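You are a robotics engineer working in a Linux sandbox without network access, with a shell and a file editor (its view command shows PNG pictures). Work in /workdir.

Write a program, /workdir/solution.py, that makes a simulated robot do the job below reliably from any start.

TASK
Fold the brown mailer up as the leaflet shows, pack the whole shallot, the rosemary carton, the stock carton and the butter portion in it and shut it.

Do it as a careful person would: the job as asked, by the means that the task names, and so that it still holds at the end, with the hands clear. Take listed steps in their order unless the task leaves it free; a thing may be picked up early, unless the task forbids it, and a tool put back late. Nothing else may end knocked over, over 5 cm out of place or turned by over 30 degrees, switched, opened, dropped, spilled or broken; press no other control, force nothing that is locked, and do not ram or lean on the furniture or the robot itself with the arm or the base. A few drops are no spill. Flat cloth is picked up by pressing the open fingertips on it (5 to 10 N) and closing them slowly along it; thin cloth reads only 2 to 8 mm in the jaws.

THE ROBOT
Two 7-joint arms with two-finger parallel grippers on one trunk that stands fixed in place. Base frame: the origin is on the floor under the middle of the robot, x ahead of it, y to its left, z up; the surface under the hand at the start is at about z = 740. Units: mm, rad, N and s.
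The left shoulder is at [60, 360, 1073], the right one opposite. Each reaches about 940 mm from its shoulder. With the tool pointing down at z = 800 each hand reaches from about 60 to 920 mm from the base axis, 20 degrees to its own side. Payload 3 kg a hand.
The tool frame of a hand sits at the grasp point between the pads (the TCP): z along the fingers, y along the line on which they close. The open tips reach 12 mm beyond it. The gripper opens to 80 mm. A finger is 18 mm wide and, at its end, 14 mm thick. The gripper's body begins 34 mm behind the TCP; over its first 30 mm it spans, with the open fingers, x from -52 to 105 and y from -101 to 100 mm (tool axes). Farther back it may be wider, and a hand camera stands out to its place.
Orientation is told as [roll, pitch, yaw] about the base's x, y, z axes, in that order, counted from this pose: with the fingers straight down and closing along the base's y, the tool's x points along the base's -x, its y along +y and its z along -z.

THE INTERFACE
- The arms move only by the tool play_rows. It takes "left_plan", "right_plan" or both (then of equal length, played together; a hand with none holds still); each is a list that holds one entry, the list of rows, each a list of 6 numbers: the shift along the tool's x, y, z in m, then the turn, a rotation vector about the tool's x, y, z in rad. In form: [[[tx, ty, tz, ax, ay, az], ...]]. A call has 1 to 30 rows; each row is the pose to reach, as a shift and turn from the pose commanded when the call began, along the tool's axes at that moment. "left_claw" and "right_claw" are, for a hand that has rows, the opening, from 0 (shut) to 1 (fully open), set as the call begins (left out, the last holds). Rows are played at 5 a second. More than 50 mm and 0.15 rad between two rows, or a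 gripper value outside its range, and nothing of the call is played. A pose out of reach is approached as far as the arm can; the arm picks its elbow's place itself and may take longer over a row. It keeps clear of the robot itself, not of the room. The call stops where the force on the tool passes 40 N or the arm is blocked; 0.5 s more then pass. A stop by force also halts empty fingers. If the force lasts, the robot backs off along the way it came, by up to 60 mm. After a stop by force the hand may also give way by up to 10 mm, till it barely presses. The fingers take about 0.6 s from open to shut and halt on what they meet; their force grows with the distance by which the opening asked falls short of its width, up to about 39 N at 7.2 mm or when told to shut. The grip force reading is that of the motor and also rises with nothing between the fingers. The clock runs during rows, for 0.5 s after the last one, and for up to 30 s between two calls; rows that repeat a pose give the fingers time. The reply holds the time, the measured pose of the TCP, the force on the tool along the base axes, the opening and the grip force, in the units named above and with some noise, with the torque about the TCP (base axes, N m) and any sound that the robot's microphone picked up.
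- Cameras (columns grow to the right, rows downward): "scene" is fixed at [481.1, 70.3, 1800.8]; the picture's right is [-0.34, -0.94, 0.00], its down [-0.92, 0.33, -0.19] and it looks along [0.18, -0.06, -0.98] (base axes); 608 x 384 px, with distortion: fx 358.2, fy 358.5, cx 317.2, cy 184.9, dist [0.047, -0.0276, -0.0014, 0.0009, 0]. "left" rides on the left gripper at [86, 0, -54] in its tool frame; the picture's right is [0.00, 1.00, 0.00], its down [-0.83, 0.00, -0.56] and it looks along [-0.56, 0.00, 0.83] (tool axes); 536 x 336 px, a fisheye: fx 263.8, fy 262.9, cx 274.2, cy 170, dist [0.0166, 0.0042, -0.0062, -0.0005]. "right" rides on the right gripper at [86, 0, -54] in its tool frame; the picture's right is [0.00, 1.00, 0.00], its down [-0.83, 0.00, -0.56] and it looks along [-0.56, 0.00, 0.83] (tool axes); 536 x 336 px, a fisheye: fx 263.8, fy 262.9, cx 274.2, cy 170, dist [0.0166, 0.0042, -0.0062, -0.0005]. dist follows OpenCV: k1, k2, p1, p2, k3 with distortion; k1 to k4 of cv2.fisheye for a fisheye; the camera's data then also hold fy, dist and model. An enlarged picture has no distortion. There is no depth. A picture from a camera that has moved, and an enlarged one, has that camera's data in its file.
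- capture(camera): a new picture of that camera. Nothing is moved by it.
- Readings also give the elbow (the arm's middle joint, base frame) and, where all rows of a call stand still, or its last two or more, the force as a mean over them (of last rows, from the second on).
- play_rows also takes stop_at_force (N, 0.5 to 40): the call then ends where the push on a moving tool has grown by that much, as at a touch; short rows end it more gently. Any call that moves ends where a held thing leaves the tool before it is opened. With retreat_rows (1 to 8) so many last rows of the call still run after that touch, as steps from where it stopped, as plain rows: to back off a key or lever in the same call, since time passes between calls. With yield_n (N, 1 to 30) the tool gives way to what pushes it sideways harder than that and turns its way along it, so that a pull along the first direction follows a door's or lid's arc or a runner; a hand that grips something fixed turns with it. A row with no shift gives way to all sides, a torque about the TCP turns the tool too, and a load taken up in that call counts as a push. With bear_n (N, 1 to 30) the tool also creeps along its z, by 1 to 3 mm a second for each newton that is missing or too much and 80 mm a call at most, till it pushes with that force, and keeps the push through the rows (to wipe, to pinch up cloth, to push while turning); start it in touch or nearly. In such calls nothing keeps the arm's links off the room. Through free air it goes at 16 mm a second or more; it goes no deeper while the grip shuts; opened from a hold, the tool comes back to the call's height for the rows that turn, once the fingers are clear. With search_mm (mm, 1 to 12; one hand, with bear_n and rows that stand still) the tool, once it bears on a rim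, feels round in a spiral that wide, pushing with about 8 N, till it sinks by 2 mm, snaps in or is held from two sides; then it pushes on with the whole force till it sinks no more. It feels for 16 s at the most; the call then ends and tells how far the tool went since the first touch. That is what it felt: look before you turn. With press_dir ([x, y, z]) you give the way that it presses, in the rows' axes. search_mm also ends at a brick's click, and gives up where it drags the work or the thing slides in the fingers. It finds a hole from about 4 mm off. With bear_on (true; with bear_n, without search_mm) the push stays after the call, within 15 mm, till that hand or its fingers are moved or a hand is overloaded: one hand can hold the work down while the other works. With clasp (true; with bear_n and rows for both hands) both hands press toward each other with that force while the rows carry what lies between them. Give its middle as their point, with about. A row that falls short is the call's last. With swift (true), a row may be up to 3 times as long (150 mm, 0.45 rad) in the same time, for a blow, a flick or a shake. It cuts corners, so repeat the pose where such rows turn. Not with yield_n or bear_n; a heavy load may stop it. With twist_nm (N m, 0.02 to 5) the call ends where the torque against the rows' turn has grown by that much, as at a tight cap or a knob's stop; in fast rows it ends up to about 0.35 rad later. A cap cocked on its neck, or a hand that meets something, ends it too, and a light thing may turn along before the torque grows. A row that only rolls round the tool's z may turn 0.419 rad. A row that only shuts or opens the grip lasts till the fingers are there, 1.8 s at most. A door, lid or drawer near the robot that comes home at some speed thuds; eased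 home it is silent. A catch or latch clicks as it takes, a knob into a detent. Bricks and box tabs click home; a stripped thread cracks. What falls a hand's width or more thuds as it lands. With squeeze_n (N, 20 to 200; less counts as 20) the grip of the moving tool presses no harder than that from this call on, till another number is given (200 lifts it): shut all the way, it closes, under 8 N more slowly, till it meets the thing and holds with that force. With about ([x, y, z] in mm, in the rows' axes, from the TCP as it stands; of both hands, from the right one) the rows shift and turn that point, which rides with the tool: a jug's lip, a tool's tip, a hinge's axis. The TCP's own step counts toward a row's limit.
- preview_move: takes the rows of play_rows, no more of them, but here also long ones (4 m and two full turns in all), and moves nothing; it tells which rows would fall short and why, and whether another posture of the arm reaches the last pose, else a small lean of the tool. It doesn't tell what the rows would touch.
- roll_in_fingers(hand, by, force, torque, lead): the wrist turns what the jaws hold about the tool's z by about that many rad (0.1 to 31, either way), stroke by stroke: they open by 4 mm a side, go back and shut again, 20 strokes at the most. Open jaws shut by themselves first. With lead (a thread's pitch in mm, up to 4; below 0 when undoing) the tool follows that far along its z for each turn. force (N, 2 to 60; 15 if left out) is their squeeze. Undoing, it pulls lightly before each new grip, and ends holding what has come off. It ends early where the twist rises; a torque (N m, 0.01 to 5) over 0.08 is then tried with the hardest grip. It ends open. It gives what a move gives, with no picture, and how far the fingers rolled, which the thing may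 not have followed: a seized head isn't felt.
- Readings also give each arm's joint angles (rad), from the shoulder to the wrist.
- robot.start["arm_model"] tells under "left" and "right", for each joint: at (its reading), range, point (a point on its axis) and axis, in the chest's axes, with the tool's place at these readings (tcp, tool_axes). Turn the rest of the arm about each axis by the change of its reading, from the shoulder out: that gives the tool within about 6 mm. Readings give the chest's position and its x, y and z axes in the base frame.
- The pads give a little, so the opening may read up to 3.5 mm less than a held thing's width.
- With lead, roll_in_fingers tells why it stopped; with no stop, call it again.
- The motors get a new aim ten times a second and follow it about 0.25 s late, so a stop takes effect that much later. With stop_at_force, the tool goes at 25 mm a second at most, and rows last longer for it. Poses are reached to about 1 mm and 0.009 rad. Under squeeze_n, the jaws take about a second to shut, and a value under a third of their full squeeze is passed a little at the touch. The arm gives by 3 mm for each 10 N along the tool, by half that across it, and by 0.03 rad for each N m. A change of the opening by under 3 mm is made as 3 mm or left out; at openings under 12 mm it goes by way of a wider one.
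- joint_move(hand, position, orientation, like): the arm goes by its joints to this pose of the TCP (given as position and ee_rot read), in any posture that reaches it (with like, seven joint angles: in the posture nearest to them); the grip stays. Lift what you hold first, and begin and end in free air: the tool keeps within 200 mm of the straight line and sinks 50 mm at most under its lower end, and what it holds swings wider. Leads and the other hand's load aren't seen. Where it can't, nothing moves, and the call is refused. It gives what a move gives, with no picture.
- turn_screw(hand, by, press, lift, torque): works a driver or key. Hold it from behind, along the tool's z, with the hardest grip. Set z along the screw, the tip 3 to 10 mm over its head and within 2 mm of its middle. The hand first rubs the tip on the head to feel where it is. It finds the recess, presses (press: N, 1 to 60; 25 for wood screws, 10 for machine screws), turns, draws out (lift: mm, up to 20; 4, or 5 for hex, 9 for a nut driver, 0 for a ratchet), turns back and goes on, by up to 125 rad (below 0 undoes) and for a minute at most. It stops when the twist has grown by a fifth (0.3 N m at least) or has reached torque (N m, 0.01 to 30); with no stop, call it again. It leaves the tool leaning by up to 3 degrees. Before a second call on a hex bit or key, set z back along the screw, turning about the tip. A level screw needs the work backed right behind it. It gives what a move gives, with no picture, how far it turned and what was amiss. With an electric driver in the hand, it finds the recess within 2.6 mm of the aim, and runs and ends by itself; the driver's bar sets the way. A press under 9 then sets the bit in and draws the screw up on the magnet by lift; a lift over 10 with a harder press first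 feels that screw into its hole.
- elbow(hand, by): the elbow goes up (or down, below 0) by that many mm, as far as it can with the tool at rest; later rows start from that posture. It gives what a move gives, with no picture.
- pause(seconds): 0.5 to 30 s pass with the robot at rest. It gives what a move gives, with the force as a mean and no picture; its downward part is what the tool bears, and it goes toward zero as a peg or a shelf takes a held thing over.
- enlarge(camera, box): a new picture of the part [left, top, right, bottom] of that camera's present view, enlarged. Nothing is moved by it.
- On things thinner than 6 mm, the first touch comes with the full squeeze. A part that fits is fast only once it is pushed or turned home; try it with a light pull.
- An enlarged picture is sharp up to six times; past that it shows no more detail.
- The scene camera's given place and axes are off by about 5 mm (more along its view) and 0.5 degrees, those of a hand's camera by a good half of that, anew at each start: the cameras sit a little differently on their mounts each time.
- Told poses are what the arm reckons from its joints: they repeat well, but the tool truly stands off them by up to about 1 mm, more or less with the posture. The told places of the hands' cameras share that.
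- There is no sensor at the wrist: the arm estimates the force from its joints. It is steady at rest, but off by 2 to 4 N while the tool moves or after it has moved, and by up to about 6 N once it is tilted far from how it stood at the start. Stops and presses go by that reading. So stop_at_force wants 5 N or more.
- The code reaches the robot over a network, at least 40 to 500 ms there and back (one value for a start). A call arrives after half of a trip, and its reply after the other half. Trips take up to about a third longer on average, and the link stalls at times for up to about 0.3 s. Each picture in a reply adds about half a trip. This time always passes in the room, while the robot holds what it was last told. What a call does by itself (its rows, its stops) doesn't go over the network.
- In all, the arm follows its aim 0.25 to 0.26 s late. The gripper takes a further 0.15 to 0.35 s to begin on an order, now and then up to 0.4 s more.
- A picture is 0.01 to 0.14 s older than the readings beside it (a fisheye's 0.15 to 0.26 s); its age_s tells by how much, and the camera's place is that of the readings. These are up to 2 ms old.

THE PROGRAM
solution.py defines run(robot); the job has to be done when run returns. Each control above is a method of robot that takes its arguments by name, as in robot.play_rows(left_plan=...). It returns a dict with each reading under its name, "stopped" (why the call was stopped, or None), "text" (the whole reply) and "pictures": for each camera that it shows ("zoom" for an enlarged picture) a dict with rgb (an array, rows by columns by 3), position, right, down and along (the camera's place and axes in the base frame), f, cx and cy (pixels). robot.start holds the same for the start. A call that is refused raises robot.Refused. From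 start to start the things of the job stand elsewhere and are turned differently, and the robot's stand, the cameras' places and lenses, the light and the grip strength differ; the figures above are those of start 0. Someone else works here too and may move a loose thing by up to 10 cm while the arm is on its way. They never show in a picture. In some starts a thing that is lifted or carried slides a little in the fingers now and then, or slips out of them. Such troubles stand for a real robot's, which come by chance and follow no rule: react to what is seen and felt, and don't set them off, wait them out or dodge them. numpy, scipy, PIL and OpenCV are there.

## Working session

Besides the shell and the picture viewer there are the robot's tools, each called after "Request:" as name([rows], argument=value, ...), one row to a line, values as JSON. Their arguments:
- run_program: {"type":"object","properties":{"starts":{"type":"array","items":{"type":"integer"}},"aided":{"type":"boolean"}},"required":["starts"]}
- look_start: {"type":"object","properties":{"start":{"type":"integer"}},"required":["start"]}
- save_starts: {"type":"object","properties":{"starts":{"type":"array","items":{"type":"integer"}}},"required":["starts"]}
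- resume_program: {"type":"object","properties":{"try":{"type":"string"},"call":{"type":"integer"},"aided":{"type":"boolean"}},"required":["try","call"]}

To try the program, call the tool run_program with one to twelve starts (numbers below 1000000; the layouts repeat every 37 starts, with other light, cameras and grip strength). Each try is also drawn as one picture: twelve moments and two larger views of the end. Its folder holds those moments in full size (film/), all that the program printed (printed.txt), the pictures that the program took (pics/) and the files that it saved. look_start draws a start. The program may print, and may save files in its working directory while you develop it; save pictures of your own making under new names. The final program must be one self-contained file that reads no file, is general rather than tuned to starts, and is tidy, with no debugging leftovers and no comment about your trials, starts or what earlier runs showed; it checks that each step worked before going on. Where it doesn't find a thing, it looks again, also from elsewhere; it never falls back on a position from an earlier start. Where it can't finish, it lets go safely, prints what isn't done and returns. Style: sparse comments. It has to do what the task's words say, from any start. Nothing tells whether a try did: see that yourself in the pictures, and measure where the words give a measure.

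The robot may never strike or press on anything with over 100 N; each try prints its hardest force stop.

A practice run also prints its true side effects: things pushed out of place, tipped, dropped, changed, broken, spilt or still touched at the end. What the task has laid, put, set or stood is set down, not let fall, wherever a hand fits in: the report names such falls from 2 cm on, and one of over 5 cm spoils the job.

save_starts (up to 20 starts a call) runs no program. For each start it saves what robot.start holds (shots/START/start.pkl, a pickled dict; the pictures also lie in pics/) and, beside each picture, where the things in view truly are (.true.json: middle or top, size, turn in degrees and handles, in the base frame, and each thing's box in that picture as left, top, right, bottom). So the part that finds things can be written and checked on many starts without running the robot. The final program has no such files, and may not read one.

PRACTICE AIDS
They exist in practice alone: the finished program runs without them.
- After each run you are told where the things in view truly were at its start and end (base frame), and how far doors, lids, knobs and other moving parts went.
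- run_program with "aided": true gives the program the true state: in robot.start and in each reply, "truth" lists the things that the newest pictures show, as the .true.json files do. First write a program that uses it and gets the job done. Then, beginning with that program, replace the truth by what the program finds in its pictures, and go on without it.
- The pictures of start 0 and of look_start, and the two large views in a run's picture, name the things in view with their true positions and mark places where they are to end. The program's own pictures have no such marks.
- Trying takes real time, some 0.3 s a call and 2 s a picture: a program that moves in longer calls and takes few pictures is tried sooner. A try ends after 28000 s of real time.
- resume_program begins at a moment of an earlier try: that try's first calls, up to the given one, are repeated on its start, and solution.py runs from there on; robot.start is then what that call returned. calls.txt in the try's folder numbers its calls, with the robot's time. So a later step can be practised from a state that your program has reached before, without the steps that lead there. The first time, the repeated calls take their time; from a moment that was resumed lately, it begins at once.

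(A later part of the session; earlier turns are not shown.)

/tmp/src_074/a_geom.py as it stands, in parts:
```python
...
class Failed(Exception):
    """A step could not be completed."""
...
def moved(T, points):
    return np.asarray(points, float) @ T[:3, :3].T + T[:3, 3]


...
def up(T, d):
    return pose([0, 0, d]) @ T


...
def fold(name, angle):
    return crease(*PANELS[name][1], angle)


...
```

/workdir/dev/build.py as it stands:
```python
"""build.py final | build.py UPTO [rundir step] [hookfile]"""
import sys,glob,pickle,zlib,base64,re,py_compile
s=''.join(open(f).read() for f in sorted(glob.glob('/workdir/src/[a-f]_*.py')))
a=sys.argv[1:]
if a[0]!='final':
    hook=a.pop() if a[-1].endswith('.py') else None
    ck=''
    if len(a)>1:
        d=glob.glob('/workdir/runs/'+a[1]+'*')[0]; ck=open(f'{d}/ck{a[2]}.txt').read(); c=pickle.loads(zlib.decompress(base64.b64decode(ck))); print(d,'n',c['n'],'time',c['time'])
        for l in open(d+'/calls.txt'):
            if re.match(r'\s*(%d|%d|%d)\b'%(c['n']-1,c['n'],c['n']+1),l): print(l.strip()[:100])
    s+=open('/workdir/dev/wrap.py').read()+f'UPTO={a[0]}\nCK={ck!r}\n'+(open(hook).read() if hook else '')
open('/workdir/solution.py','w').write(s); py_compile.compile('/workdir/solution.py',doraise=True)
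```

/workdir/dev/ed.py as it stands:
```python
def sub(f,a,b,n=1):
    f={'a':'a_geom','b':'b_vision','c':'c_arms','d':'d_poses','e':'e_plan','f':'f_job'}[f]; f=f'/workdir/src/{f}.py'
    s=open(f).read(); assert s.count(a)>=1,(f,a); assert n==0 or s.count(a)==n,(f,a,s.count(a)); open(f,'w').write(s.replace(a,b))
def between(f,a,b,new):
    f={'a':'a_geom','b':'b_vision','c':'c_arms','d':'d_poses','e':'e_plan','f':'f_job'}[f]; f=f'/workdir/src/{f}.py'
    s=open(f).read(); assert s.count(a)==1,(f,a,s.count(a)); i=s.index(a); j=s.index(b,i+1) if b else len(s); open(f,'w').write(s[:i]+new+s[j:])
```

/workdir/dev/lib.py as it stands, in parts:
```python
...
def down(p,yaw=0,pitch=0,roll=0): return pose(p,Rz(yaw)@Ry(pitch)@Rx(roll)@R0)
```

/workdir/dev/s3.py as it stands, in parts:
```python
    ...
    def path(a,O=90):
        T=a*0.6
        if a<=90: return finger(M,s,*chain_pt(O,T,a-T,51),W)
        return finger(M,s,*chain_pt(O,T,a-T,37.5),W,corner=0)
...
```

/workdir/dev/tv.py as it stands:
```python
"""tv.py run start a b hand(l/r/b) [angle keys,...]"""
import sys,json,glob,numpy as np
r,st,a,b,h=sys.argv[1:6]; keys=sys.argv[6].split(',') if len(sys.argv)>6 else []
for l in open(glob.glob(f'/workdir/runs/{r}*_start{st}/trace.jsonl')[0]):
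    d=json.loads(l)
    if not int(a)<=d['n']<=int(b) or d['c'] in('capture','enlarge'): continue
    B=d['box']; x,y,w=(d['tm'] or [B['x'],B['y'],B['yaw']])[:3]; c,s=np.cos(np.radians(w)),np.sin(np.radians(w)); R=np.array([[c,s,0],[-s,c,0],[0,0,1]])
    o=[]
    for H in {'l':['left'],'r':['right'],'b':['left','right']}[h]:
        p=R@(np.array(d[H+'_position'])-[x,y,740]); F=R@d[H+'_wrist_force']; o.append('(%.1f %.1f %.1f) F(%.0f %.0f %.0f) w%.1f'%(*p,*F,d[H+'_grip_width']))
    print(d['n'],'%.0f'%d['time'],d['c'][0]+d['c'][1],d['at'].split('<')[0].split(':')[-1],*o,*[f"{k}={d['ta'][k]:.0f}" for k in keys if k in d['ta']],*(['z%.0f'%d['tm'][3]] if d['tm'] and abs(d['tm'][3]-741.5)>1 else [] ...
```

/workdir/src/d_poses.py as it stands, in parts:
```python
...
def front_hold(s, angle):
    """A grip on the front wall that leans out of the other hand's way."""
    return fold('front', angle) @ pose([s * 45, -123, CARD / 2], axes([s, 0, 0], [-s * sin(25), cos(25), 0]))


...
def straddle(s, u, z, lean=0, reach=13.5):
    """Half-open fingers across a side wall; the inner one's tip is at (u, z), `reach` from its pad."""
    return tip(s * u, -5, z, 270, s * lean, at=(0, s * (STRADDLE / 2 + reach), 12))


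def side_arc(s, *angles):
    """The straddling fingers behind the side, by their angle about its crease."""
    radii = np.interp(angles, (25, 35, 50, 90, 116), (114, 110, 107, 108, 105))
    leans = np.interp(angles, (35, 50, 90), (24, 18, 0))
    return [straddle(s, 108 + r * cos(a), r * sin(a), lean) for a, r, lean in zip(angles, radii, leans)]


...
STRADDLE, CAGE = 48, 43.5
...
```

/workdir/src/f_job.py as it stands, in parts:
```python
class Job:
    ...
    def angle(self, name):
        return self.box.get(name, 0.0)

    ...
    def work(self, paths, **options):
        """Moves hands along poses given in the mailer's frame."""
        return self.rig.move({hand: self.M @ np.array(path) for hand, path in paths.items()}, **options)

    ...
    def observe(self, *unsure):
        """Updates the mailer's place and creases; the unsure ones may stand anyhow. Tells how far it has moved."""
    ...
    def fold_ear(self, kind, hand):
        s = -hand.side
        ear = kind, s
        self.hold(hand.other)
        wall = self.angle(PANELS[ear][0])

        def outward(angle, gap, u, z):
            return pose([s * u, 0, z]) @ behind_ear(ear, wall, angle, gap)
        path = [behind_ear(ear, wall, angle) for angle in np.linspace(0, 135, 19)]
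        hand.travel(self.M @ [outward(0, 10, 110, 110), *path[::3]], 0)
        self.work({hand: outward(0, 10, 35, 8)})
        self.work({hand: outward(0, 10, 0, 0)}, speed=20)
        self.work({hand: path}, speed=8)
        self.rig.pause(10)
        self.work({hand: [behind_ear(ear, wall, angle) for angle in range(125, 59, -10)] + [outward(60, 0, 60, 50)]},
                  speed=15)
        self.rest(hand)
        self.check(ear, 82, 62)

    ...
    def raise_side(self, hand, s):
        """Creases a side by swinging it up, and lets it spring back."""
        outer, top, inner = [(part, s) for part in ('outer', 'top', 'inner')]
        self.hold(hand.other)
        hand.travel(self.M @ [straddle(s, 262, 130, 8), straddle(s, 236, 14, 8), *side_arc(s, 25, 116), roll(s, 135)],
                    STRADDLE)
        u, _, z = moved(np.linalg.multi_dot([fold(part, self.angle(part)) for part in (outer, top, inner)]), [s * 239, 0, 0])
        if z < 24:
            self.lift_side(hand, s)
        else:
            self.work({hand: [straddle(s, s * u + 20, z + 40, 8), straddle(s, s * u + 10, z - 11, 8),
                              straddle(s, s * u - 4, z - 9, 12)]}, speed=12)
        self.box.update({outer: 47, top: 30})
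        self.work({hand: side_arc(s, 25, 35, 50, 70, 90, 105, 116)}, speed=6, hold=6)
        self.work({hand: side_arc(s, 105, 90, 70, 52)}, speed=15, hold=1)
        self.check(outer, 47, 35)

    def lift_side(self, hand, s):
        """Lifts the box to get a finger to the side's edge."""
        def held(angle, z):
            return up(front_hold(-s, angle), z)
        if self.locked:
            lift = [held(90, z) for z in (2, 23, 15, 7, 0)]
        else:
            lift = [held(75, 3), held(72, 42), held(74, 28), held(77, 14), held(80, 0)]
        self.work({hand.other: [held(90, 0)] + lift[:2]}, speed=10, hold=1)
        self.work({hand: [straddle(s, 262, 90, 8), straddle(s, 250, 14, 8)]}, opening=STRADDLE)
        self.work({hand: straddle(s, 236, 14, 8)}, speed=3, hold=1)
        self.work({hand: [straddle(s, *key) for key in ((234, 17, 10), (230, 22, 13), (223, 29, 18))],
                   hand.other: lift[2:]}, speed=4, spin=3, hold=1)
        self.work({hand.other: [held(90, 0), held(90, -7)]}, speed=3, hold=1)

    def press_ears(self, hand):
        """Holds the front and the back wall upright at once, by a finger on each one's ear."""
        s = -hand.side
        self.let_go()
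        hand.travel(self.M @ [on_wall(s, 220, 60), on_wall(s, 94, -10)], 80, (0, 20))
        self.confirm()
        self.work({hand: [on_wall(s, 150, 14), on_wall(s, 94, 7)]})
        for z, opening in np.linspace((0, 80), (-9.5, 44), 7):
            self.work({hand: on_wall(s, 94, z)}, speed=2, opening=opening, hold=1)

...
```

```bash
cd /workdir; cut -c1-200 runs/077_start14/log.txt | head -32; python3 dev/tv.py 077 14 326 440 b Lo,Lt,Li,Ro,Rt,Ri | grep -E " (pl|pa) " | sed 's/Lo=0 //; s/L[ti]=-0 //g; s/Ro=90 Rt=8. Ri=9.//' | cut -c1-140 | awk 'NR<9 || (NR>20 && NR<37) || NR>46' | head -64
```

```text
[323 664] == 7 roll and lock a side wall
[335 691]   obs check:1238<raise_side:1612 sh0.99 n122 sp1.4 (490 1 -91) err(-2.0 0.2 0.1) front=90/89 back=70 Lfe=80/79 Lbe=76/81 Rfe=83/86 Rbe=78/83 Ro=44/45 Rt=28/23 Ri=0/6
[346 705]   obs confirm:1233<press_ears:1634 sh0.97 n201 sp0.5 (491 -0 -91) err(0.5 -0.5 0.1) front=75 back=70 Lfe=81/79 Lbe=77 Rfe=83/80 Rbe=79/83 Ro=45/44 Rt=27/23 Ri=0/6
[370 755]   ! move:1642<lock_side:1662<fold_side:1590 heard: click, click / stops so far: 5, the hardest at 40 N
[381 772]   obs fold_side:1595 sh1.00 n455 sp0.4 (492 -2 -91) err(0.7 0.8 0.1) front=90 back=89 Lfe=80/77 Lbe=77 Rfe=90 Rbe=90 Ro=90/90 Rt=81/80 Ri=99
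[381 772]    ok cpu1 real185 (492 -2 -91) err(0.7 0.8 0.1) front=90 back=89 Lfe=80/77 Lbe=77 Rfe=90 Rbe=90 Ro=90/90 Rt=81/80 Ri=99
[381 772] == 8 roll and lock a side wall
[388 780]   obs confirm:1233<pinch:1428 sh0.98 n351 sp0.3 (491 -1 -91) err(-0.1 0.2 -0.1) front=90/88 back=89/88 Lfe=78 Lbe=78 Rfe=90/90 Rbe=90/90 Ro=90/90 Rt=81/80 Ri=99/99
[395 788]   obs confirm:1233<hold:1538 sh0.99 n230 sp0.3 (491 -0 -91) err(-0.3 0.2 -0.1) front=90/90 back=89/88 Lfe=77/77 Lbe=78 Rfe=90/90 Rbe=90/90 Ro=90/90 Rt=81/80 Ri=99/99
[406 812]   obs check:1238<raise_side:1612 sh0.96 n173 sp0.3 (493 -0 -92) err(-0.6 -0.2 -0.2) front=90/90 back=89 Lfe=77/79 Lbe=78/81 Lo=3/4 Lt=27/25 Rfe=90/90 Rbe=90 Ro=90/90 Rt=81/80 Ri=99/99
[406 812] Trouble: the crease ('outer', -1) stands at 3 degrees
[418 828]   obs 1844 sh1.00 n463 sp0.4 (492 -1 -91) err(0.1 0.7 0.6) front=90 back=89 Lfe=77/79 Lbe=78 Lo=3 Lt=28/25 Rfe=90 Rbe=90 Ro=90/90 Rt=81/80 Ri=99
[420 828]   obs fold_side:1572 sh1.00 n464 sp0.4 (492 -1 -91) err(0.2 0.8 0.6) front=90 back=89 Lfe=77/79 Lbe=79 Lo=3 Lt=29/25 Li=-1/2 Rfe=90 Rbe=90 Ro=90/90 Rt=81/80 Ri=99
[425 834]   obs confirm:1233<pinch:1428 sh0.99 n363 sp0.3 (492 -1 -91) err(-0.5 0.4 -0.1) front=90/90 back=89/88 Lfe=76 Lbe=78 Lo=3 Lt=29 Li=-1 Rfe=90/90 Rbe=90/90 Ro=90/90 Rt=81/80 Ri=99/99
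[432 841]   obs confirm:1233<hold:1538 sh0.99 n219 sp0.4 (491 -0 -92) err(-0.6 -0.7 -0.1) front=90/90 back=89/88 Lfe=76/79 Lbe=78 Lo=3 Lt=29 Li=-1 Rfe=90/90 Rbe=90/90 Ro=90/90 Rt=81/80 Ri=99/99
[440 861]   obs check:1238<raise_side:1612 sh0.96 n175 sp0.3 (492 -0 -92) err(-0.7 0.2 -0.0) front=90/90 back=89 Lfe=76/79 Lbe=78/81 Lo=3/4 Lt=30/26 Li=-1/2 Rfe=90/90 Rbe=90 Ro=90/90 Rt=81/80 Ri=99/99
[440 861] Trouble: the crease ('outer', -1) stands at 3 degrees
[452 878]   obs 1844 sh1.00 n460 sp0.4 (493 -1 -92) err(0.3 0.7 0.4) front=90 back=89 Lfe=76/79 Lbe=78 Lo=3 Lt=30/26 Li=-1/2 Rfe=90 Rbe=90 Ro=90/90 Rt=81/80 Ri=99
[454 878]   obs fold_side:1572 sh1.00 n458 sp0.4 (493 -1 -92) err(0.3 0.6 0.4) front=90 back=89 Lfe=76/79 Lbe=78 Lo=2 Lt=34/26 Li=-2/2 Rfe=90 Rbe=90 Ro=90/90 Rt=81/80 Ri=99
[459 883]   obs confirm:1233<pinch:1428 sh0.99 n357 sp0.3 (492 -1 -92) err(-0.4 0.3 0.1) front=90/90 back=89/88 Lfe=75 Lbe=78 Lo=3 Lt=33 Li=-3 Rfe=90/90 Rbe=90/90 Ro=90/90 Rt=81/80 Ri=99/99
[466 890]   obs confirm:1233<hold:1538 sh0.99 n218 sp0.4 (493 -0 -92) err(-0.5 -0.3 0.0) front=90/90 back=89/88 Lfe=75/79 Lbe=78 Lo=3 Lt=33 Li=-3 Rfe=90/90 Rbe=90/90 Ro=90/90 Rt=81/80 Ri=99/99
[473 909]   obs check:1238<raise_side:1612 sh0.97 n178 sp0.3 (493 -0 -92) err(-0.4 -0.2 -0.2) front=90/90 back=89 Lfe=75/79 Lbe=78/81 Lo=4/5 Lt=31/27 Li=-2/2 Rfe=90/90 Rbe=90 Ro=90/90 Rt=81/80 Ri=99/9
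[473 909] Trouble: the crease ('outer', -1) stands at 4 degrees
[485 926]   obs 1844 sh1.00 n467 sp0.4 (493 -2 -92) err(1.0 0.2 0.4) front=90 back=89 Lfe=75/79 Lbe=79 Lo=5 Lt=31/27 Li=-2/2 Rfe=90 Rbe=90 Ro=90/90 Rt=81/80 Ri=99
[487 926]   obs fold_side:1572 sh1.00 n456 sp0.4 (494 -2 -92) err(0.6 0.6 0.4) front=90 back=89 Lfe=74/79 Lbe=79 Lo=3 Lt=34/27 Li=-2/2 Rfe=90 Rbe=90 Ro=90/90 Rt=81/80 Ri=99
[492 931]   obs confirm:1233<pinch:1428 sh0.98 n368 sp0.3 (493 -1 -92) err(-0.2 0.4 -0.0) front=90/90 back=89/88 Lfe=74 Lbe=79 Lo=4 Lt=33 Li=-3 Rfe=90/90 Rbe=90/90 Ro=90/90 Rt=81/80 Ri=99/99
[499 938]   obs confirm:1233<hold:1538 sh1.00 n221 sp0.4 (494 -1 -91) err(-0.1 -0.2 0.2) front=90/90 back=89/88 Lfe=74/79 Lbe=79 Lo=4 Lt=33 Li=-3 Rfe=90/90 Rbe=90/90 Ro=90/90 Rt=81/80 Ri=99/99
[507 958]   obs check:1238<raise_side:1612 sh0.96 n173 sp0.4 (494 -0 -92) err(-0.7 0.4 0.0) front=90/90 back=89 Lfe=74/79 Lbe=79/81 Lo=4/5 Lt=31/28 Li=-1/2 Rfe=90/90 Rbe=90 Ro=90/90 Rt=81/80 Ri=99/99
[507 958] Trouble: the crease ('outer', -1) stands at 4 degrees
[517 975] Trouble: the crease ('outer', -1) stands at 4 degrees
[517 975] NOT DONE roll and lock a side wall
326 670 pl 1622 (-46.5 -83.4 94.5) F(1 -2 2) w2.8 (299.9 -2.9 136.4) F(1 0 0) w48.0 Ro=0 Rt=-0 Ri=-0 z763  
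327 671 pl 1623 (-46.5 -83.1 94.6) F(1 -4 2) w2.8 (288.3 -3.5 21.1) F(-1 1 1) w48.0 Ro=0 Rt=-0 Ri=-0 z763  
328 673 pl 1624 (-46.2 -83.5 94.6) F(-4 -4 2) w2.8 (277.1 -3.5 20.6) F(5 1 -1) w47.4 Ro=1 Rt=-0 Ri=-0 z763  
329 676 pl 1625 (-46.0 -79.4 55.7) F(-9 -4 5) w2.8 (266.9 -4.5 30.0) F(8 1 0) w47.1 Ro=2 Rt=16 Ri=15 z743  
330 678 pl 1627 (-46.7 -70.0 54.7) F(-10 -4 18) w2.8 (266.0 -4.0 30.1) F(7 2 0) w47.4 Ro=0 Rt=18 Ri=16  
331 685 pl 1610 (-46.8 -70.5 54.8) F(-6 -3 17) w2.8 (134.6 -7.1 118.1) F(2 -0 2) w48.0 Ro=70 Rt=44 Ri=15  
332 688 pl 1610 (-46.6 -70.5 54.8) F(-5 -3 17) w2.8 (99.8 -6.8 107.3) F(1 -0 2) w48.0 Ro=90 Rt=44 Ri=16  
333 691 pl 1611 (-46.7 -70.6 54.8) F(-6 -3 18) w2.8 (213.0 -6.6 84.6) F(-1 -0 1) w48.0 Ro=45 Rt=23 Ri=6  
353 715 pl 1637 (-103.9 -0.6 72.6) F(-1 -3 17) w49.3 (213.7 -7.4 84.8) F(-0 1 0) w48.0 Ro=44 Rt=23 Ri=6  
354 716 pl 1637 (-104.0 -0.8 71.2) F(0 -2 18) w43.7 (213.8 -8.7 84.8) F(-0 1 0) w48.0 Ro=44 Rt=23 Ri=6  
355 720 pl 1583 (-103.9 -0.7 71.1) F(-1 -2 18) w43.7 (101.2 -5.7 106.6) F(3 -1 -0) w47.7 Ro=90 Rt=45 Ri=15  
356 727 pl 1589 (-103.8 -0.8 71.0) F(-1 -2 19) w43.4 (90.2 -4.8 72.6) F(1 1 2) w48.0 Ro=90 Rt=84 Ri=16  
357 731 pl 1589 (-103.9 -0.4 70.7) F(-0 -1 17) w43.4 (97.9 -5.7 53.4) F(-2 -1 2) w48.4 Ro=89 Rt=98 Ri=32  
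358 733 pl 1642 (-107.0 0.1 70.4) F(0 -1 16) w44.0 (98.7 -5.2 46.2) F(-1 0 3) w36.6 Ro=89 Rt=98 Ri=47  
359 735 pl 1642 (-107.3 0.1 70.3) F(0 -1 16) w44.0 (99.8 -5.4 42.8) F(-1 -1 3) w26.7 Ro=89 Rt=98 Ri=58  
360 736 pl 1642 (-106.9 -0.0 70.2) F(0 -0 15) w44.0 (100.3 -4.9 42.1) F(-1 -3 8) w20.8 Ro=89 Rt=97 Ri=65  
361 738 pl 1642 (-107.4 0.3 70.1) F(-0 -1 14) w43.7 (97.9 -5.4 40.3) F(4 -1 2) w24.5 Ro=90 Rt=96 Ri=64  
362 740 pl 1650 (-106.1 0.3 70.1) F(-2 -0 16) w44.0 (100.8 -5.2 41.6) F(9 -1 5) w18.3 Lo=1 Ro=90 Rt=78 Ri=90  
363 744 pl 1642 (-103.2 0.1 69.9) F(0 -2 14) w44.6 (105.2 -5.2 41.7) F(-5 -1 0) w11.2 Lo=1 Ro=90 Rt=60 Ri=120  
364 746 pl 1642 (-104.0 0.3 69.7) F(-1 -2 13) w44.0 (105.6 -4.8 40.8) F(-1 -1 6) w9.0 Lo=1 Ro=90 Rt=75 Ri=105  
365 748 pl 1656 (-104.0 0.3 69.7) F(-1 -2 13) w44.0 (105.6 -4.9 40.9) F(0 1 -0) w13.9 Lo=1 Ro=90 Rt=75 Ri=104  
366 749 pl 1642 (-104.0 0.3 69.7) F(-1 -2 14) w44.0 (105.4 -5.1 37.0) F(0 -0 0) w13.9 Lo=1 Ro=90 Rt=75 Ri=104  
367 751 pl 1658 (-104.1 -0.5 69.7) F(-1 -2 13) w44.0 (105.5 -4.1 36.9) F(3 -0 0) w9.3 Lo=1 Ro=90 Rt=76 Ri=104  
368 752 pl 1642 (-104.1 -0.5 69.7) F(-1 -1 13) w44.0 (105.4 -4.1 36.9) F(4 -3 9) w9.3 Lo=1 Ro=90 Rt=76 Ri=104  
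385 779 pl 1426 (-320.4 -27.5 280.1) F(-0 -3 2) w80.0 (80.0 -67.9 169.6) F(-0 0 1) w32.2   
386 780 pl 1427 (-320.4 -27.4 279.9) F(-1 -3 3) w80.0 (79.9 -67.8 139.9) F(-2 0 0) w32.2   
389 782 pl 1430 (-320.2 -27.5 280.0) F(0 -3 3) w80.0 (61.9 -69.6 91.5) F(-1 -1 -0) w32.2   
390 783 pl 1431 (-320.2 -27.4 280.0) F(-0 -2 3) w80.0 (45.0 -69.5 55.5) F(-1 0 1) w32.2   
391 785 pl 1432 (-320.2 -27.3 279.9) F(-0 -2 3) w80.0 (45.0 -69.3 55.6) F(-1 0 1) w2.8   
392 786 pl 1536 (-320.2 -27.3 279.9) F(-0 -2 3) w80.0 (45.0 -69.3 55.6) F(-1 0 1) w2.8   
393 788 pl 1537 (-320.2 -27.6 280.1) F(-0 -2 3) w80.0 (45.0 -69.2 55.3) F(1 -0 20) w2.8   
396 791 pl 1601 (-300.9 -4.0 136.2) F(-0 -3 2) w48.0 (44.9 -69.1 55.3) F(2 -0 20) w2.8   
397 793 pl 1622 (-300.8 -3.9 136.6) F(-0 -3 1) w48.0 (44.9 -68.7 78.7) F(-0 -0 -2) w2.8  z764  
398 794 pl 1623 (-289.2 -4.2 20.2) F(-0 -1 3) w48.0 (45.2 -68.7 78.4) F(-1 1 -2) w2.8  z764  
399 796 pl 1624 (-277.0 -4.1 20.2) F(-2 -2 3) w47.7 (44.9 -68.5 78.6) F(1 1 -2) w2.8 Lo=1  z763  
400 798 pl 1625 (-266.6 -3.7 29.4) F(-6 -1 4) w47.4 (44.7 -68.6 56.0) F(5 -2 2) w2.8 Lo=4 Lt=14 Li=14   
401 799 pl 1627 (-266.6 -3.1 29.6) F(-6 -1 4) w47.4 (44.9 -68.8 55.3) F(7 -3 17) w2.8 Lo=4 Lt=14 Li=14   
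402 806 pl 1610 (-135.4 -6.8 117.4) F(2 -3 2) w48.0 (44.9 -69.9 55.3) F(2 0 18) w2.8 Lo=4 Li=2   
403 809 pl 1610 (-99.8 -6.5 106.5) F(1 -1 1) w48.0 (44.8 -69.9 55.3) F(2 1 17) w2.8 Lo=4 Lt=25   
404 812 pl 1611 (-213.8 -6.5 85.3) F(2 -3 3) w48.0 (44.7 -69.8 55.3) F(3 1 18) w2.8 Lo=4 Lt=25 Li=2   
407 813 pl 1162 (-213.7 -7.3 90.9) F(-0 -2 2) w48.0 (44.7 -69.9 55.3) F(1 1 17) w2.8 Lo=4 Lt=25 Li=2   
408 815 pl 1164 (-214.1 -6.4 90.9) F(-0 -2 2) w56.1 (44.7 -69.9 55.3) F(2 1 17) w2.8 Lo=4 Lt=25 Li=2   
409 816 pl 1165 (-234.4 -7.1 157.4) F(2 -3 1) w56.1 (44.6 -69.5 55.3) F(1 1 17) w2.8 Li=2   
410 818 pl 1166 (-234.8 -7.0 310.1) F(0 -3 3) w56.1 (44.6 -69.4 55.3) F(2 2 16) w2.8   
411 819 pl 1162 (-234.4 -7.0 309.9) F(1 -3 3) w56.1 (45.1 -69.5 55.0) F(-1 1 2) w2.8   
412 820 pl 1164 (-234.3 -5.1 309.9) F(1 -3 3) w56.1 (44.6 -69.0 54.0) F(-1 -0 1) w22.9   
413 822 pl 1165 (-234.3 -5.0 309.9) F(1 -2 2) w56.1 (74.4 -69.2 118.0) F(-1 1 -1) w22.9   
414 824 pl 1166 (-234.1 -4.1 309.8) F(1 -1 2) w56.1 (74.9 -69.1 310.0) F(-1 -1 -1) w22.9 Li=2   
415 826 pl 1145 (-234.5 -7.5 309.9) F(2 -2 2) w56.1 (320.3 -10.2 279.4) F(-2 0 -0) w79.7 Lt=25 Li=2 Rt=80  
416 828 pl 1145 (-320.1 -31.9 280.1) F(2 -3 4) w80.0 (320.0 -10.1 279.5) F(0 0 -1) w79.7 Lt=25 Li=2   
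421 830 pl 1145 (-320.2 -31.8 280.0) F(1 -3 4) w80.0 (319.9 -10.0 279.5) F(0 0 -1) w79.7 Lt=25 Li=2 Ro=90 Rt=80  
422 833 pl 1426 (-320.4 -28.5 280.1) F(-1 -3 2) w80.0 (78.8 -68.6 169.7) F(-0 -0 0) w32.2   
423 834 pl 1427 (-320.7 -28.5 280.1) F(-1 -3 2) w80.0 (79.2 -68.5 140.0) F(-1 1 0) w32.2   
426 835 pl 1430 (-320.8 -28.6 280.0) F(-0 -3 3) w80.0 (61.6 -68.1 91.5) F(-2 0 0) w32.2   
427 837 pl 1431 (-320.3 -28.5 280.1) F(0 -2 3) w80.0 (45.4 -68.2 55.2) F(0 0 2) w32.2   
428 839 pl 1432 (-320.0 -30.8 280.0) F(-0 -3 3) w80.0 (44.8 -69.4 55.2) F(-1 1 1) w2.8   
429 840 pl 1536 (-320.0 -30.8 280.0) F(-0 -3 3) w80.0 (44.8 -69.4 55.2) F(-1 0 1) w2.8   
430 841 pl 1537 (-320.1 -31.0 280.2) F(-0 -3 3) w80.0 (44.8 -69.4 55.0) F(-1 0 18) w2.8   
434 845 pl 1601 (-301.6 -5.7 136.9) F(1 -0 2) w48.0 (44.8 -69.3 55.0) F(-1 0 18) w2.8 Li=2   
435 848 pl 1607 (-266.1 -4.8 35.0) F(-1 -1 3) w47.7 (44.8 -69.2 55.0) F(-2 1 18) w2.8 Lo=2 Lt=28 Li=4   
436 855 pl 1610 (-129.5 -5.2 116.6) F(1 -1 0) w48.0 (44.8 -69.1 54.9) F(-0 1 17) w2.8 Lo=4 Li=2   
437 858 pl 1610 (-100.4 -5.4 106.1) F(0 -1 2) w48.0 (44.8 -69.1 54.9) F(0 0 17) w2.8 Lo=4 Lt=26   
438 861 pl 1611 (-214.2 -5.4 84.8) F(1 -2 2) w48.0 (44.8 -69.1 54.9) F(0 0 18) w2.8 Lo=4 Lt=26 Li=2   
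```

```bash
cd /workdir; cat > /tmp/e.py <<'E'
import sys; sys.path.insert(0,'dev')
from ed import *
sub('d',"(25, 35, 50, 90, 116), (114, 110, 107, 108, 105)","(25, 35, 50, 90, 116), (111, 104, 104, 108, 105)")
between('f',"        u, _, z = moved(np.linalg.multi_dot","    def press_ears(",
'''        u, _, z = moved(np.linalg.multi_dot([fold(part, self.angle(part)) for part in (outer, top, inner)]), [s * 239, 0, 0])
        if z < 24:
            self.lift_side(hand, s)
        else:
            self.work({hand: [straddle(s, s * u + 20, z + 40, 8), straddle(s, s * u + 10, z - 11, 8),
                              straddle(s, s * u - 4, z - 9, 12)]}, speed=12)
        # The front wall leans out a little, or its ear would pin the side down.
        slant = front_hold(-s, 86.5 if self.locked else 80)
        self.work({hand.other: [slant, up(slant, -7)]}, speed=3, hold=1)
        self.box.update({outer: 47, top: 30})
        self.work({hand: side_arc(s, 25, 35, 50, 70, 90, 105, 116)}, speed=6, hold=6)
        self.work({hand.other: up(front_hold(-s, 90), -7)}, speed=3)
        self.work({hand: side_arc(s, 105, 90, 70, 52)}, speed=15, hold=1)
        self.observe(outer, top)
        if self.angle(outer) < 35:
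            raise Failed('the side has slipped off the finger')

    def lift_side(self, hand, s):
        """Lifts the box to get a finger to the side's edge."""
        def held(angle, z):
            return up(front_hold(-s, angle), z)
        if self.locked:
            lift = [held(90, 2), held(90, 23), held(89, 15), held(88, 7), held(86.5, 0)]
        else:
            lift = [held(75, 3), held(72, 42), held(74, 28), held(77, 14), held(80, 0)]
        self.work({hand.other: [held(90, 0)] + lift[:2]}, speed=10, hold=1)
        self.work({hand: [straddle(s, 262, 90, 8), straddle(s, 250, 14, 8)]}, opening=STRADDLE)
        self.work({hand: straddle(s, 236, 14, 8)}, speed=3, hold=1)
        self.work({hand: [straddle(s, *key) for key in ((234, 17, 10), (230, 22, 13), (223, 29, 18))],
                   hand.other: lift[2:]}, speed=4, spin=3, hold=1)

''')
sub('f',"for angle in np.linspace(0, 135, 19)]","for angle in np.linspace(0, 140 if kind == 'front ear' else 135, 19)]")
E
python3 /tmp/e.py && python3 dev/build.py 15 077_start14 8; head -3 runs/077_start14/calls.txt; tail -2 runs/077_start14/calls.txt
```

```text
/workdir/runs/077_start14 n 381 time 771.7
380 771.8 s capture
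381 771.9 s capture
382 773.1 s play_rows
1 2.0 s play_rows
2 2.1 s capture
3 2.2 s capture
516 972.7 s play_rows
517 975.4 s play_rows
```

```bash
cd /workdir; python3 dev/build.py 15 074_start14 7
```

```text
/workdir/runs/074_start14 n 322 time 661.8
321 661.9 s capture
322 662.0 s capture
323 664.8 s joint_move
```

Request:
resume_program(try="074_start14", call=322, aided=true)

```text
start 14: the program ran to its end; ended at 1080 s after 224 calls; force stops 0; side effects: none; picture: runs/078_start14/film.png
truly, at the start (base frame, mm): brown mailer middle [524.0, 27.0, 742.0], turned -34.0 degrees; whole shallot middle [514.0, 466.0, 755.0], turned 119.0 degrees; brown mailer inside top [526.0, 30.0, 743.0], turned -34.0 degrees; rosemary carton middle [400.0, 329.0, 751.0], turned 86.0 degrees; stock carton middle [542.0, -242.0, 751.0], turned 177.0 degrees; butter portion middle [343.0, -152.0, 751.0], turned 111.0 degrees; brown mailer right front ear middle [580.0, -132.0, 742.0], turned to -0.0 degrees (shut 90.0, open 0.0); brown mailer front wall middle [467.0, -56.0, 742.0], turned to -0.0 degrees (shut 90.0, open 0.0); brown mailer right outer wall middle [639.0, -53.0, 742.0], turned to 0.0 degrees (shut 90.0, open 0.0); brown mailer right wall top middle [668.0, -72.0, 742.0], turned to -0.0 degrees (shut 90.0, open 0.0); brown mailer right inner wall middle [696.0, -92.0, 742.0], turned to -0.0 degrees (shut 90.0, open 0.0); brown mailer left lid wing middle [538.0, 261.0, 742.0], turned to 0.0 degrees (shut 90.0, open 0.0); brown mailer left back ear middle [468.0, 185.0, 742.0], turned to -0.0 degrees (shut 90.0, open 0.0); brown mailer right back ear middle [692.0, 31.0, 742.0], turned to -0.0 degrees (shut 90.0, open 0.0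); brown mailer left inner wall middle [351.0, 145.0, 742.0], turned to -0.0 degrees (shut 90.0, open 0.0); brown mailer left wall top middle [380.0, 126.0, 742.0], turned to -0.0 degrees (shut 90.0, open 0.0)
truly, at the end (base frame, mm): brown mailer middle [490.0, -2.0, 741.0], turned -91.0 degrees; whole shallot middle [514.0, 466.0, 755.0], turned 119.0 degrees; brown mailer inside top [494.0, -2.0, 743.0], turned -91.0 degrees; rosemary carton middle [440.0, 377.0, 751.0], turned 0.0 degrees; stock carton middle [500.0, -364.0, 751.0], turned 180.0 degrees; butter portion middle [684.0, -376.0, 751.0], turned -180.0 degrees; brown mailer right lid wing middle [558.0, -124.0, 874.0], turned to 0.2 degrees (shut 90.0, open 0.0); brown mailer left lid wing middle [564.0, 117.0, 874.0], turned to 0.2 degrees (shut 90.0, open 0.0); brown mailer right wall top middle [488.0, -107.0, 805.0], turned to 81.6 degrees (shut 90.0, open 0.0); brown mailer left wall top middle [493.0, 103.0, 805.0], turned to 82.0 degrees (shut 90.0, open 0.0); rosemary seedling middle [455.0, -520.0, 791.0], turned -90.0 degrees; purple basil seedling middle [550.0, -520.0, 791.0], turned -90.0 degrees; brown mailer right outer wall middle [487.0, -111.0, 773.0], turned to 89.6 degrees (shut 90.0, open 0.0); golden thyme seedling middle [360.0, -520.0, 791.0], turned -90.0 degrees; brown mailer left outer wall middle [493.0, 106.0, 773.0], turned to 89.6 degrees (shut 90.0, open 0.0); brown mailer right inner wall middle [488.0, -103.0, 774.0], turned to 97.7 degrees (shut 90.0, open 0.0)
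truly, parts that move: brown mailer right front ear turns from 90 (shut) to 0 (open) degrees: -0 at the start, -0 to 113.5 on the way, 89.6 at the end; brown mailer front wall turns from 90 (shut) to 0 (open) degrees: -0 at the start, -0 to 90.2 on the way, 90.1 at the end; brown mailer right outer wall turns from 90 (shut) to 0 (open) degrees: 0 at the start, 0 to 94.1 on the way, 89.6 at the end; brown mailer right wall top turns from 90 (shut) to 0 (open) degrees: -0 at the start, -0 to 98.2 on the way, 81.6 at the end; brown mailer right inner wall turns from 90 (shut) to 0 (open) degrees: -0 at the start, -0 to 112.6 on the way, 97.7 at the end; brown mailer left lid wing turns from 90 (shut) to 0 (open) degrees: 0 at the start, 0 to 0.2 on the way, 0.2 at the end; brown mailer left back ear turns from 90 (shut) to 0 (open) degrees: -0 at the start, -0 to 90 on the way, 89.6 at the end; brown mailer right back ear turns from 90 (shut) to 0 (open) degrees: -0 at the start, -0 to 103.1 on the way, 89.6 at the end
```

```bash
cd /workdir; sed -E 's/ (L|R)(fe|be)=[0-9/]+//g' runs/078_start14/log.txt | cut -c1-170 | head -50
```

```text
[323 664] == 7 roll and lock a side wall
[336 692]   obs raise_side:1616<fold_side:1575 sh0.98 n124 sp0.6 (490 -1 -91) err(0.8 0.0 0.2) front=90/90 back=71 Ro=48/48 Rt=26/18 Ri=0/9
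[347 706]   obs confirm:1233<press_ears:1639 sh0.97 n203 sp0.4 (490 -3 -91) err(1.0 -0.3 0.2) front=75 back=71 Ro=49/48 Rt=25/18 Ri=0/9
[372 755]   ! move:1647<lock_side:1667<fold_side:1590 heard: click, click / stops so far: 5, the hardest at 40 N
[383 772]   obs fold_side:1595 sh1.00 n472 sp0.3 (490 -4 -91) err(1.2 0.4 0.0) front=90 back=89 Ro=90/90 Rt=81/81 Ri=99
[383 772]    ok cpu1 real205 (490 -4 -91) err(1.2 0.4 0.0) front=90 back=89 Ro=90/90 Rt=81/81 Ri=99
[383 772] == 8 roll and lock a side wall
[390 781]   obs confirm:1233<pinch:1428 sh0.98 n383 sp0.3 (490 -3 -91) err(0.2 -0.1 -0.1) front=90/89 back=89/88 Ro=90/90 Rt=81/81 Ri=99/98
[397 788]   obs confirm:1233<hold:1538 sh1.00 n219 sp0.3 (490 -3 -91) err(-0.0 0.3 -0.2) front=90/90 back=89/88 Ro=90/90 Rt=81/81 Ri=99/98
[409 814]   obs raise_side:1616<fold_side:1575 sh0.97 n114 sp0.5 (490 -3 -91) err(0.0 0.3 -0.1) front=90/90 back=89 Lo=46/47 Lt=23/22 Li=0/5 Ro=90/90 Rt=81/82 Ri=99/98
[426 852]   ! move:1647<lock_side:1667<fold_side:1590 heard: click, click / stops so far: 5, the hardest at 40 N
[433 861]   obs fold_side:1595 sh0.98 n222 sp0.4 (490 -2 -91) err(0.0 0.0 -0.3) front=90/90 back=89/89 Lo=90 Lt=81/82 Li=99/97 Ro=90/90 Rt=81/82 Ri=99/98
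[433 861]    ok cpu1 real390 (490 -2 -91) err(0.0 0.0 -0.3) front=90/90 back=89/89 Lo=90 Lt=81/82 Li=99/97 Ro=90/90 Rt=81/82 Ri=99/98
[433 861] == 9 pack the butter
[442 874]   item butter (609 -376 0) w38 sc1.00 err(1.2 0.4 0)
[448 886] Trouble: the butter is not seen in the hand
[463 918]   obs 1849 sh1.00 n493 sp0.4 (489 -3 -92) err(1.1 -0.8 0.1) front=90 back=89 Lo=90/90 Lt=81/82 Li=99 Ro=90/90 Rt=81/82 Ri=99/98
[468 926]   item butter (629 -375 180) w38 sc1.00 err(1.5 0.8 -0)
[470 928]   item butter (628 -376 0) w38 sc1.00 err(1.4 -0.1 0)
[476 940] Trouble: the butter is not seen in the hand
[492 974]   obs 1849 sh1.00 n476 sp0.4 (489 -3 -91) err(0.7 -0.5 0.1) front=90 back=89 Lo=90/90 Lt=81/82 Li=99 Ro=90/90 Rt=81/82 Ri=99/98
[496 980]   item butter (647 -376 0) w38 sc1.00 err(0.7 0.2 0)
[498 981]   item butter (647 -376 0) w38 sc1.00 err(1.0 -0.1 0)
[504 993] Trouble: the butter is not seen in the hand
[520 1027]   obs 1849 sh1.00 n474 sp0.4 (489 -2 -91) err(0.5 -0.7 0.1) front=90 back=89 Lo=90/90 Lt=81/82 Li=99 Ro=90/90 Rt=81/82 Ri=99/98
[524 1033]   item butter (665 -376 1) w38 sc1.00 err(0.4 0.3 1)
[526 1034]   item butter (666 -376 0) w38 sc1.00 err(0.6 -0.3 0)
[532 1047] Trouble: the butter is not seen in the hand
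[546 1080] Trouble: the butter is not seen in the hand
[546 1080] NOT DONE pack the butter
```

```bash
cd /workdir; ls runs/078_start14/pics | grep png | tr '\n' ' '; python3 dev/tv.py 078 14 440 448 r; cat dev/pics.py | head -30
```

```text
370_right.png 371_scene.png 383_left.png 384_right.png 395_left.png 396_right.png 432_left.png 433_right.png 440_left.png 441_right.png 447_left.png 448_right.png 459_left.png 460_right.png 484_left.png 485_right.png 495_right.png 501_right.png 516_left.png 517_right.png 522_right.png 524_right.png 530_right.png 546_left.png 547_right.png 551_right.png 553_right.png 559_right.png 575_left.png 576_right.png 580_right.png 582_right.png 588_right.png 440 872 jo 1264 (371.4 109.9 135.6) F(1 -0 -1) w80.0  
441 874 pl 1264 (371.6 109.8 135.5) F(1 -0 -0) w60.1  
443 875 pl 1270 (371.8 107.1 59.7) F(0 -0 0) w60.1  
444 877 pl 1271 (372.1 106.8 24.0) F(-0 0 -0) w60.1  
445 880 pl 1273 (372.0 106.7 23.9) F(0 0 -0) w37.5  
446 883 pl 1292 (260.7 -64.3 84.7) F(-0 -1 -1) w37.5  
447 886 pl 1334 (12.7 3.7 116.5) F(-0 -0 -0) w37.5  
import sys; sys.path.insert(0,'/workdir/dev')
from util import *; from montage import *
import os
d=sorted(glob.glob('/workdir/runs/*'))[-1]
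a=sys.argv[1:]
if a and a[0].startswith('r'): d=glob.glob('/workdir/runs/'+a.pop(0)[1:]+'*')[0]
L=[p for p in sorted(glob.glob(d+'/pics/*.png')) if not os.path.basename(p).startswith('000')]
cols=int(a[0]) if a else 3; sc=float(a[1]) if len(a)>1 else 1.0
if len(a)>2: L=eval('L'+a[2]) if ':' in a[2] else [L[i] for i in eval(a[2])]
ims=[]
for p in L:
    c=loadpic(p); im=c['rgb']
    if c['down'][2]>0.1: im=im[::-1,::-1]
    ims.append(np.clip(im*min(2.0,230/np.percentile(im,98)),0,255).astype(np.uint8))
montage(ims,cols,'/workdir/view/a.png',sc,[os.path.basename(p) for p in L]); print(len(L))
```

```bash
cd /workdir; python3 - <<'E'
from PIL import Image
a=Image.open('runs/078_start14/pics/501_right.png'); b=Image.open('runs/078_start14/pics/495_right.png')
m=Image.new('RGB',(1072,336)); m.paste(a,(0,0)); m.paste(b,(536,0)); m.save('view/a.png')
E
cat dev/util.py | head -40
```

```text
import numpy as np, cv2, json, pickle, glob
from PIL import Image
def project(c, P):
    P=np.asarray(P,float); d=P-np.asarray(c['position'])
    x=d@np.asarray(c['right']); y=d@np.asarray(c['down']); z=d@np.asarray(c['along'])
    m=c.get('model'); f=c['f']; fy=c.get('fy',f)
    if m=='fisheye':
        r=np.hypot(x,y); th=np.arctan2(r,z); k=c['dist']; t2=th*th
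        s=th*(1+t2*(k[0]+t2*(k[1]+t2*(k[2]+t2*k[3]))))/np.maximum(r,1e-9)
        u,v=x*s,y*s
    else:
        z=np.maximum(z,1e-6); u,v=x/z,y/z
        if m=='radial':
            k1,k2,p1,p2,k3=c['dist']; r2=np.minimum(u*u+v*v,2.0); s=1+r2*(k1+r2*(k2+r2*k3))
            u,v=u*s+2*p1*u*v+p2*(r2+2*u*u), v*s+p1*(r2+2*v*v)+2*p2*u*v
    return np.stack([f*u+c['cx'],fy*v+c['cy']],-1)
def loadpic(path):
    c=json.load(open(path.replace('.png','.json'))); c['rgb']=np.array(Image.open(path).convert('RGB')); return c
def truth(i):
    d={}
    for c in ['scene','left','right']:
        for t in json.load(open(f'/workdir/shots/{i}/pics/000_{c}.true.json'))['things']: d[t['name']]=t
    return d
def topview(c,x0,x1,y0,y1,res,z=743):
    X,Y=np.meshgrid(np.arange(x1,x0,-res),np.arange(y1,y0,-res),indexing='ij')
    uv=project(c,np.stack([X,Y,np.full_like(X,z,dtype=float)],-1)).astype(np.float32)
    return cv2.remap(c['rgb'],uv[...,0],uv[...,1],cv2.INTER_CUBIC)
```

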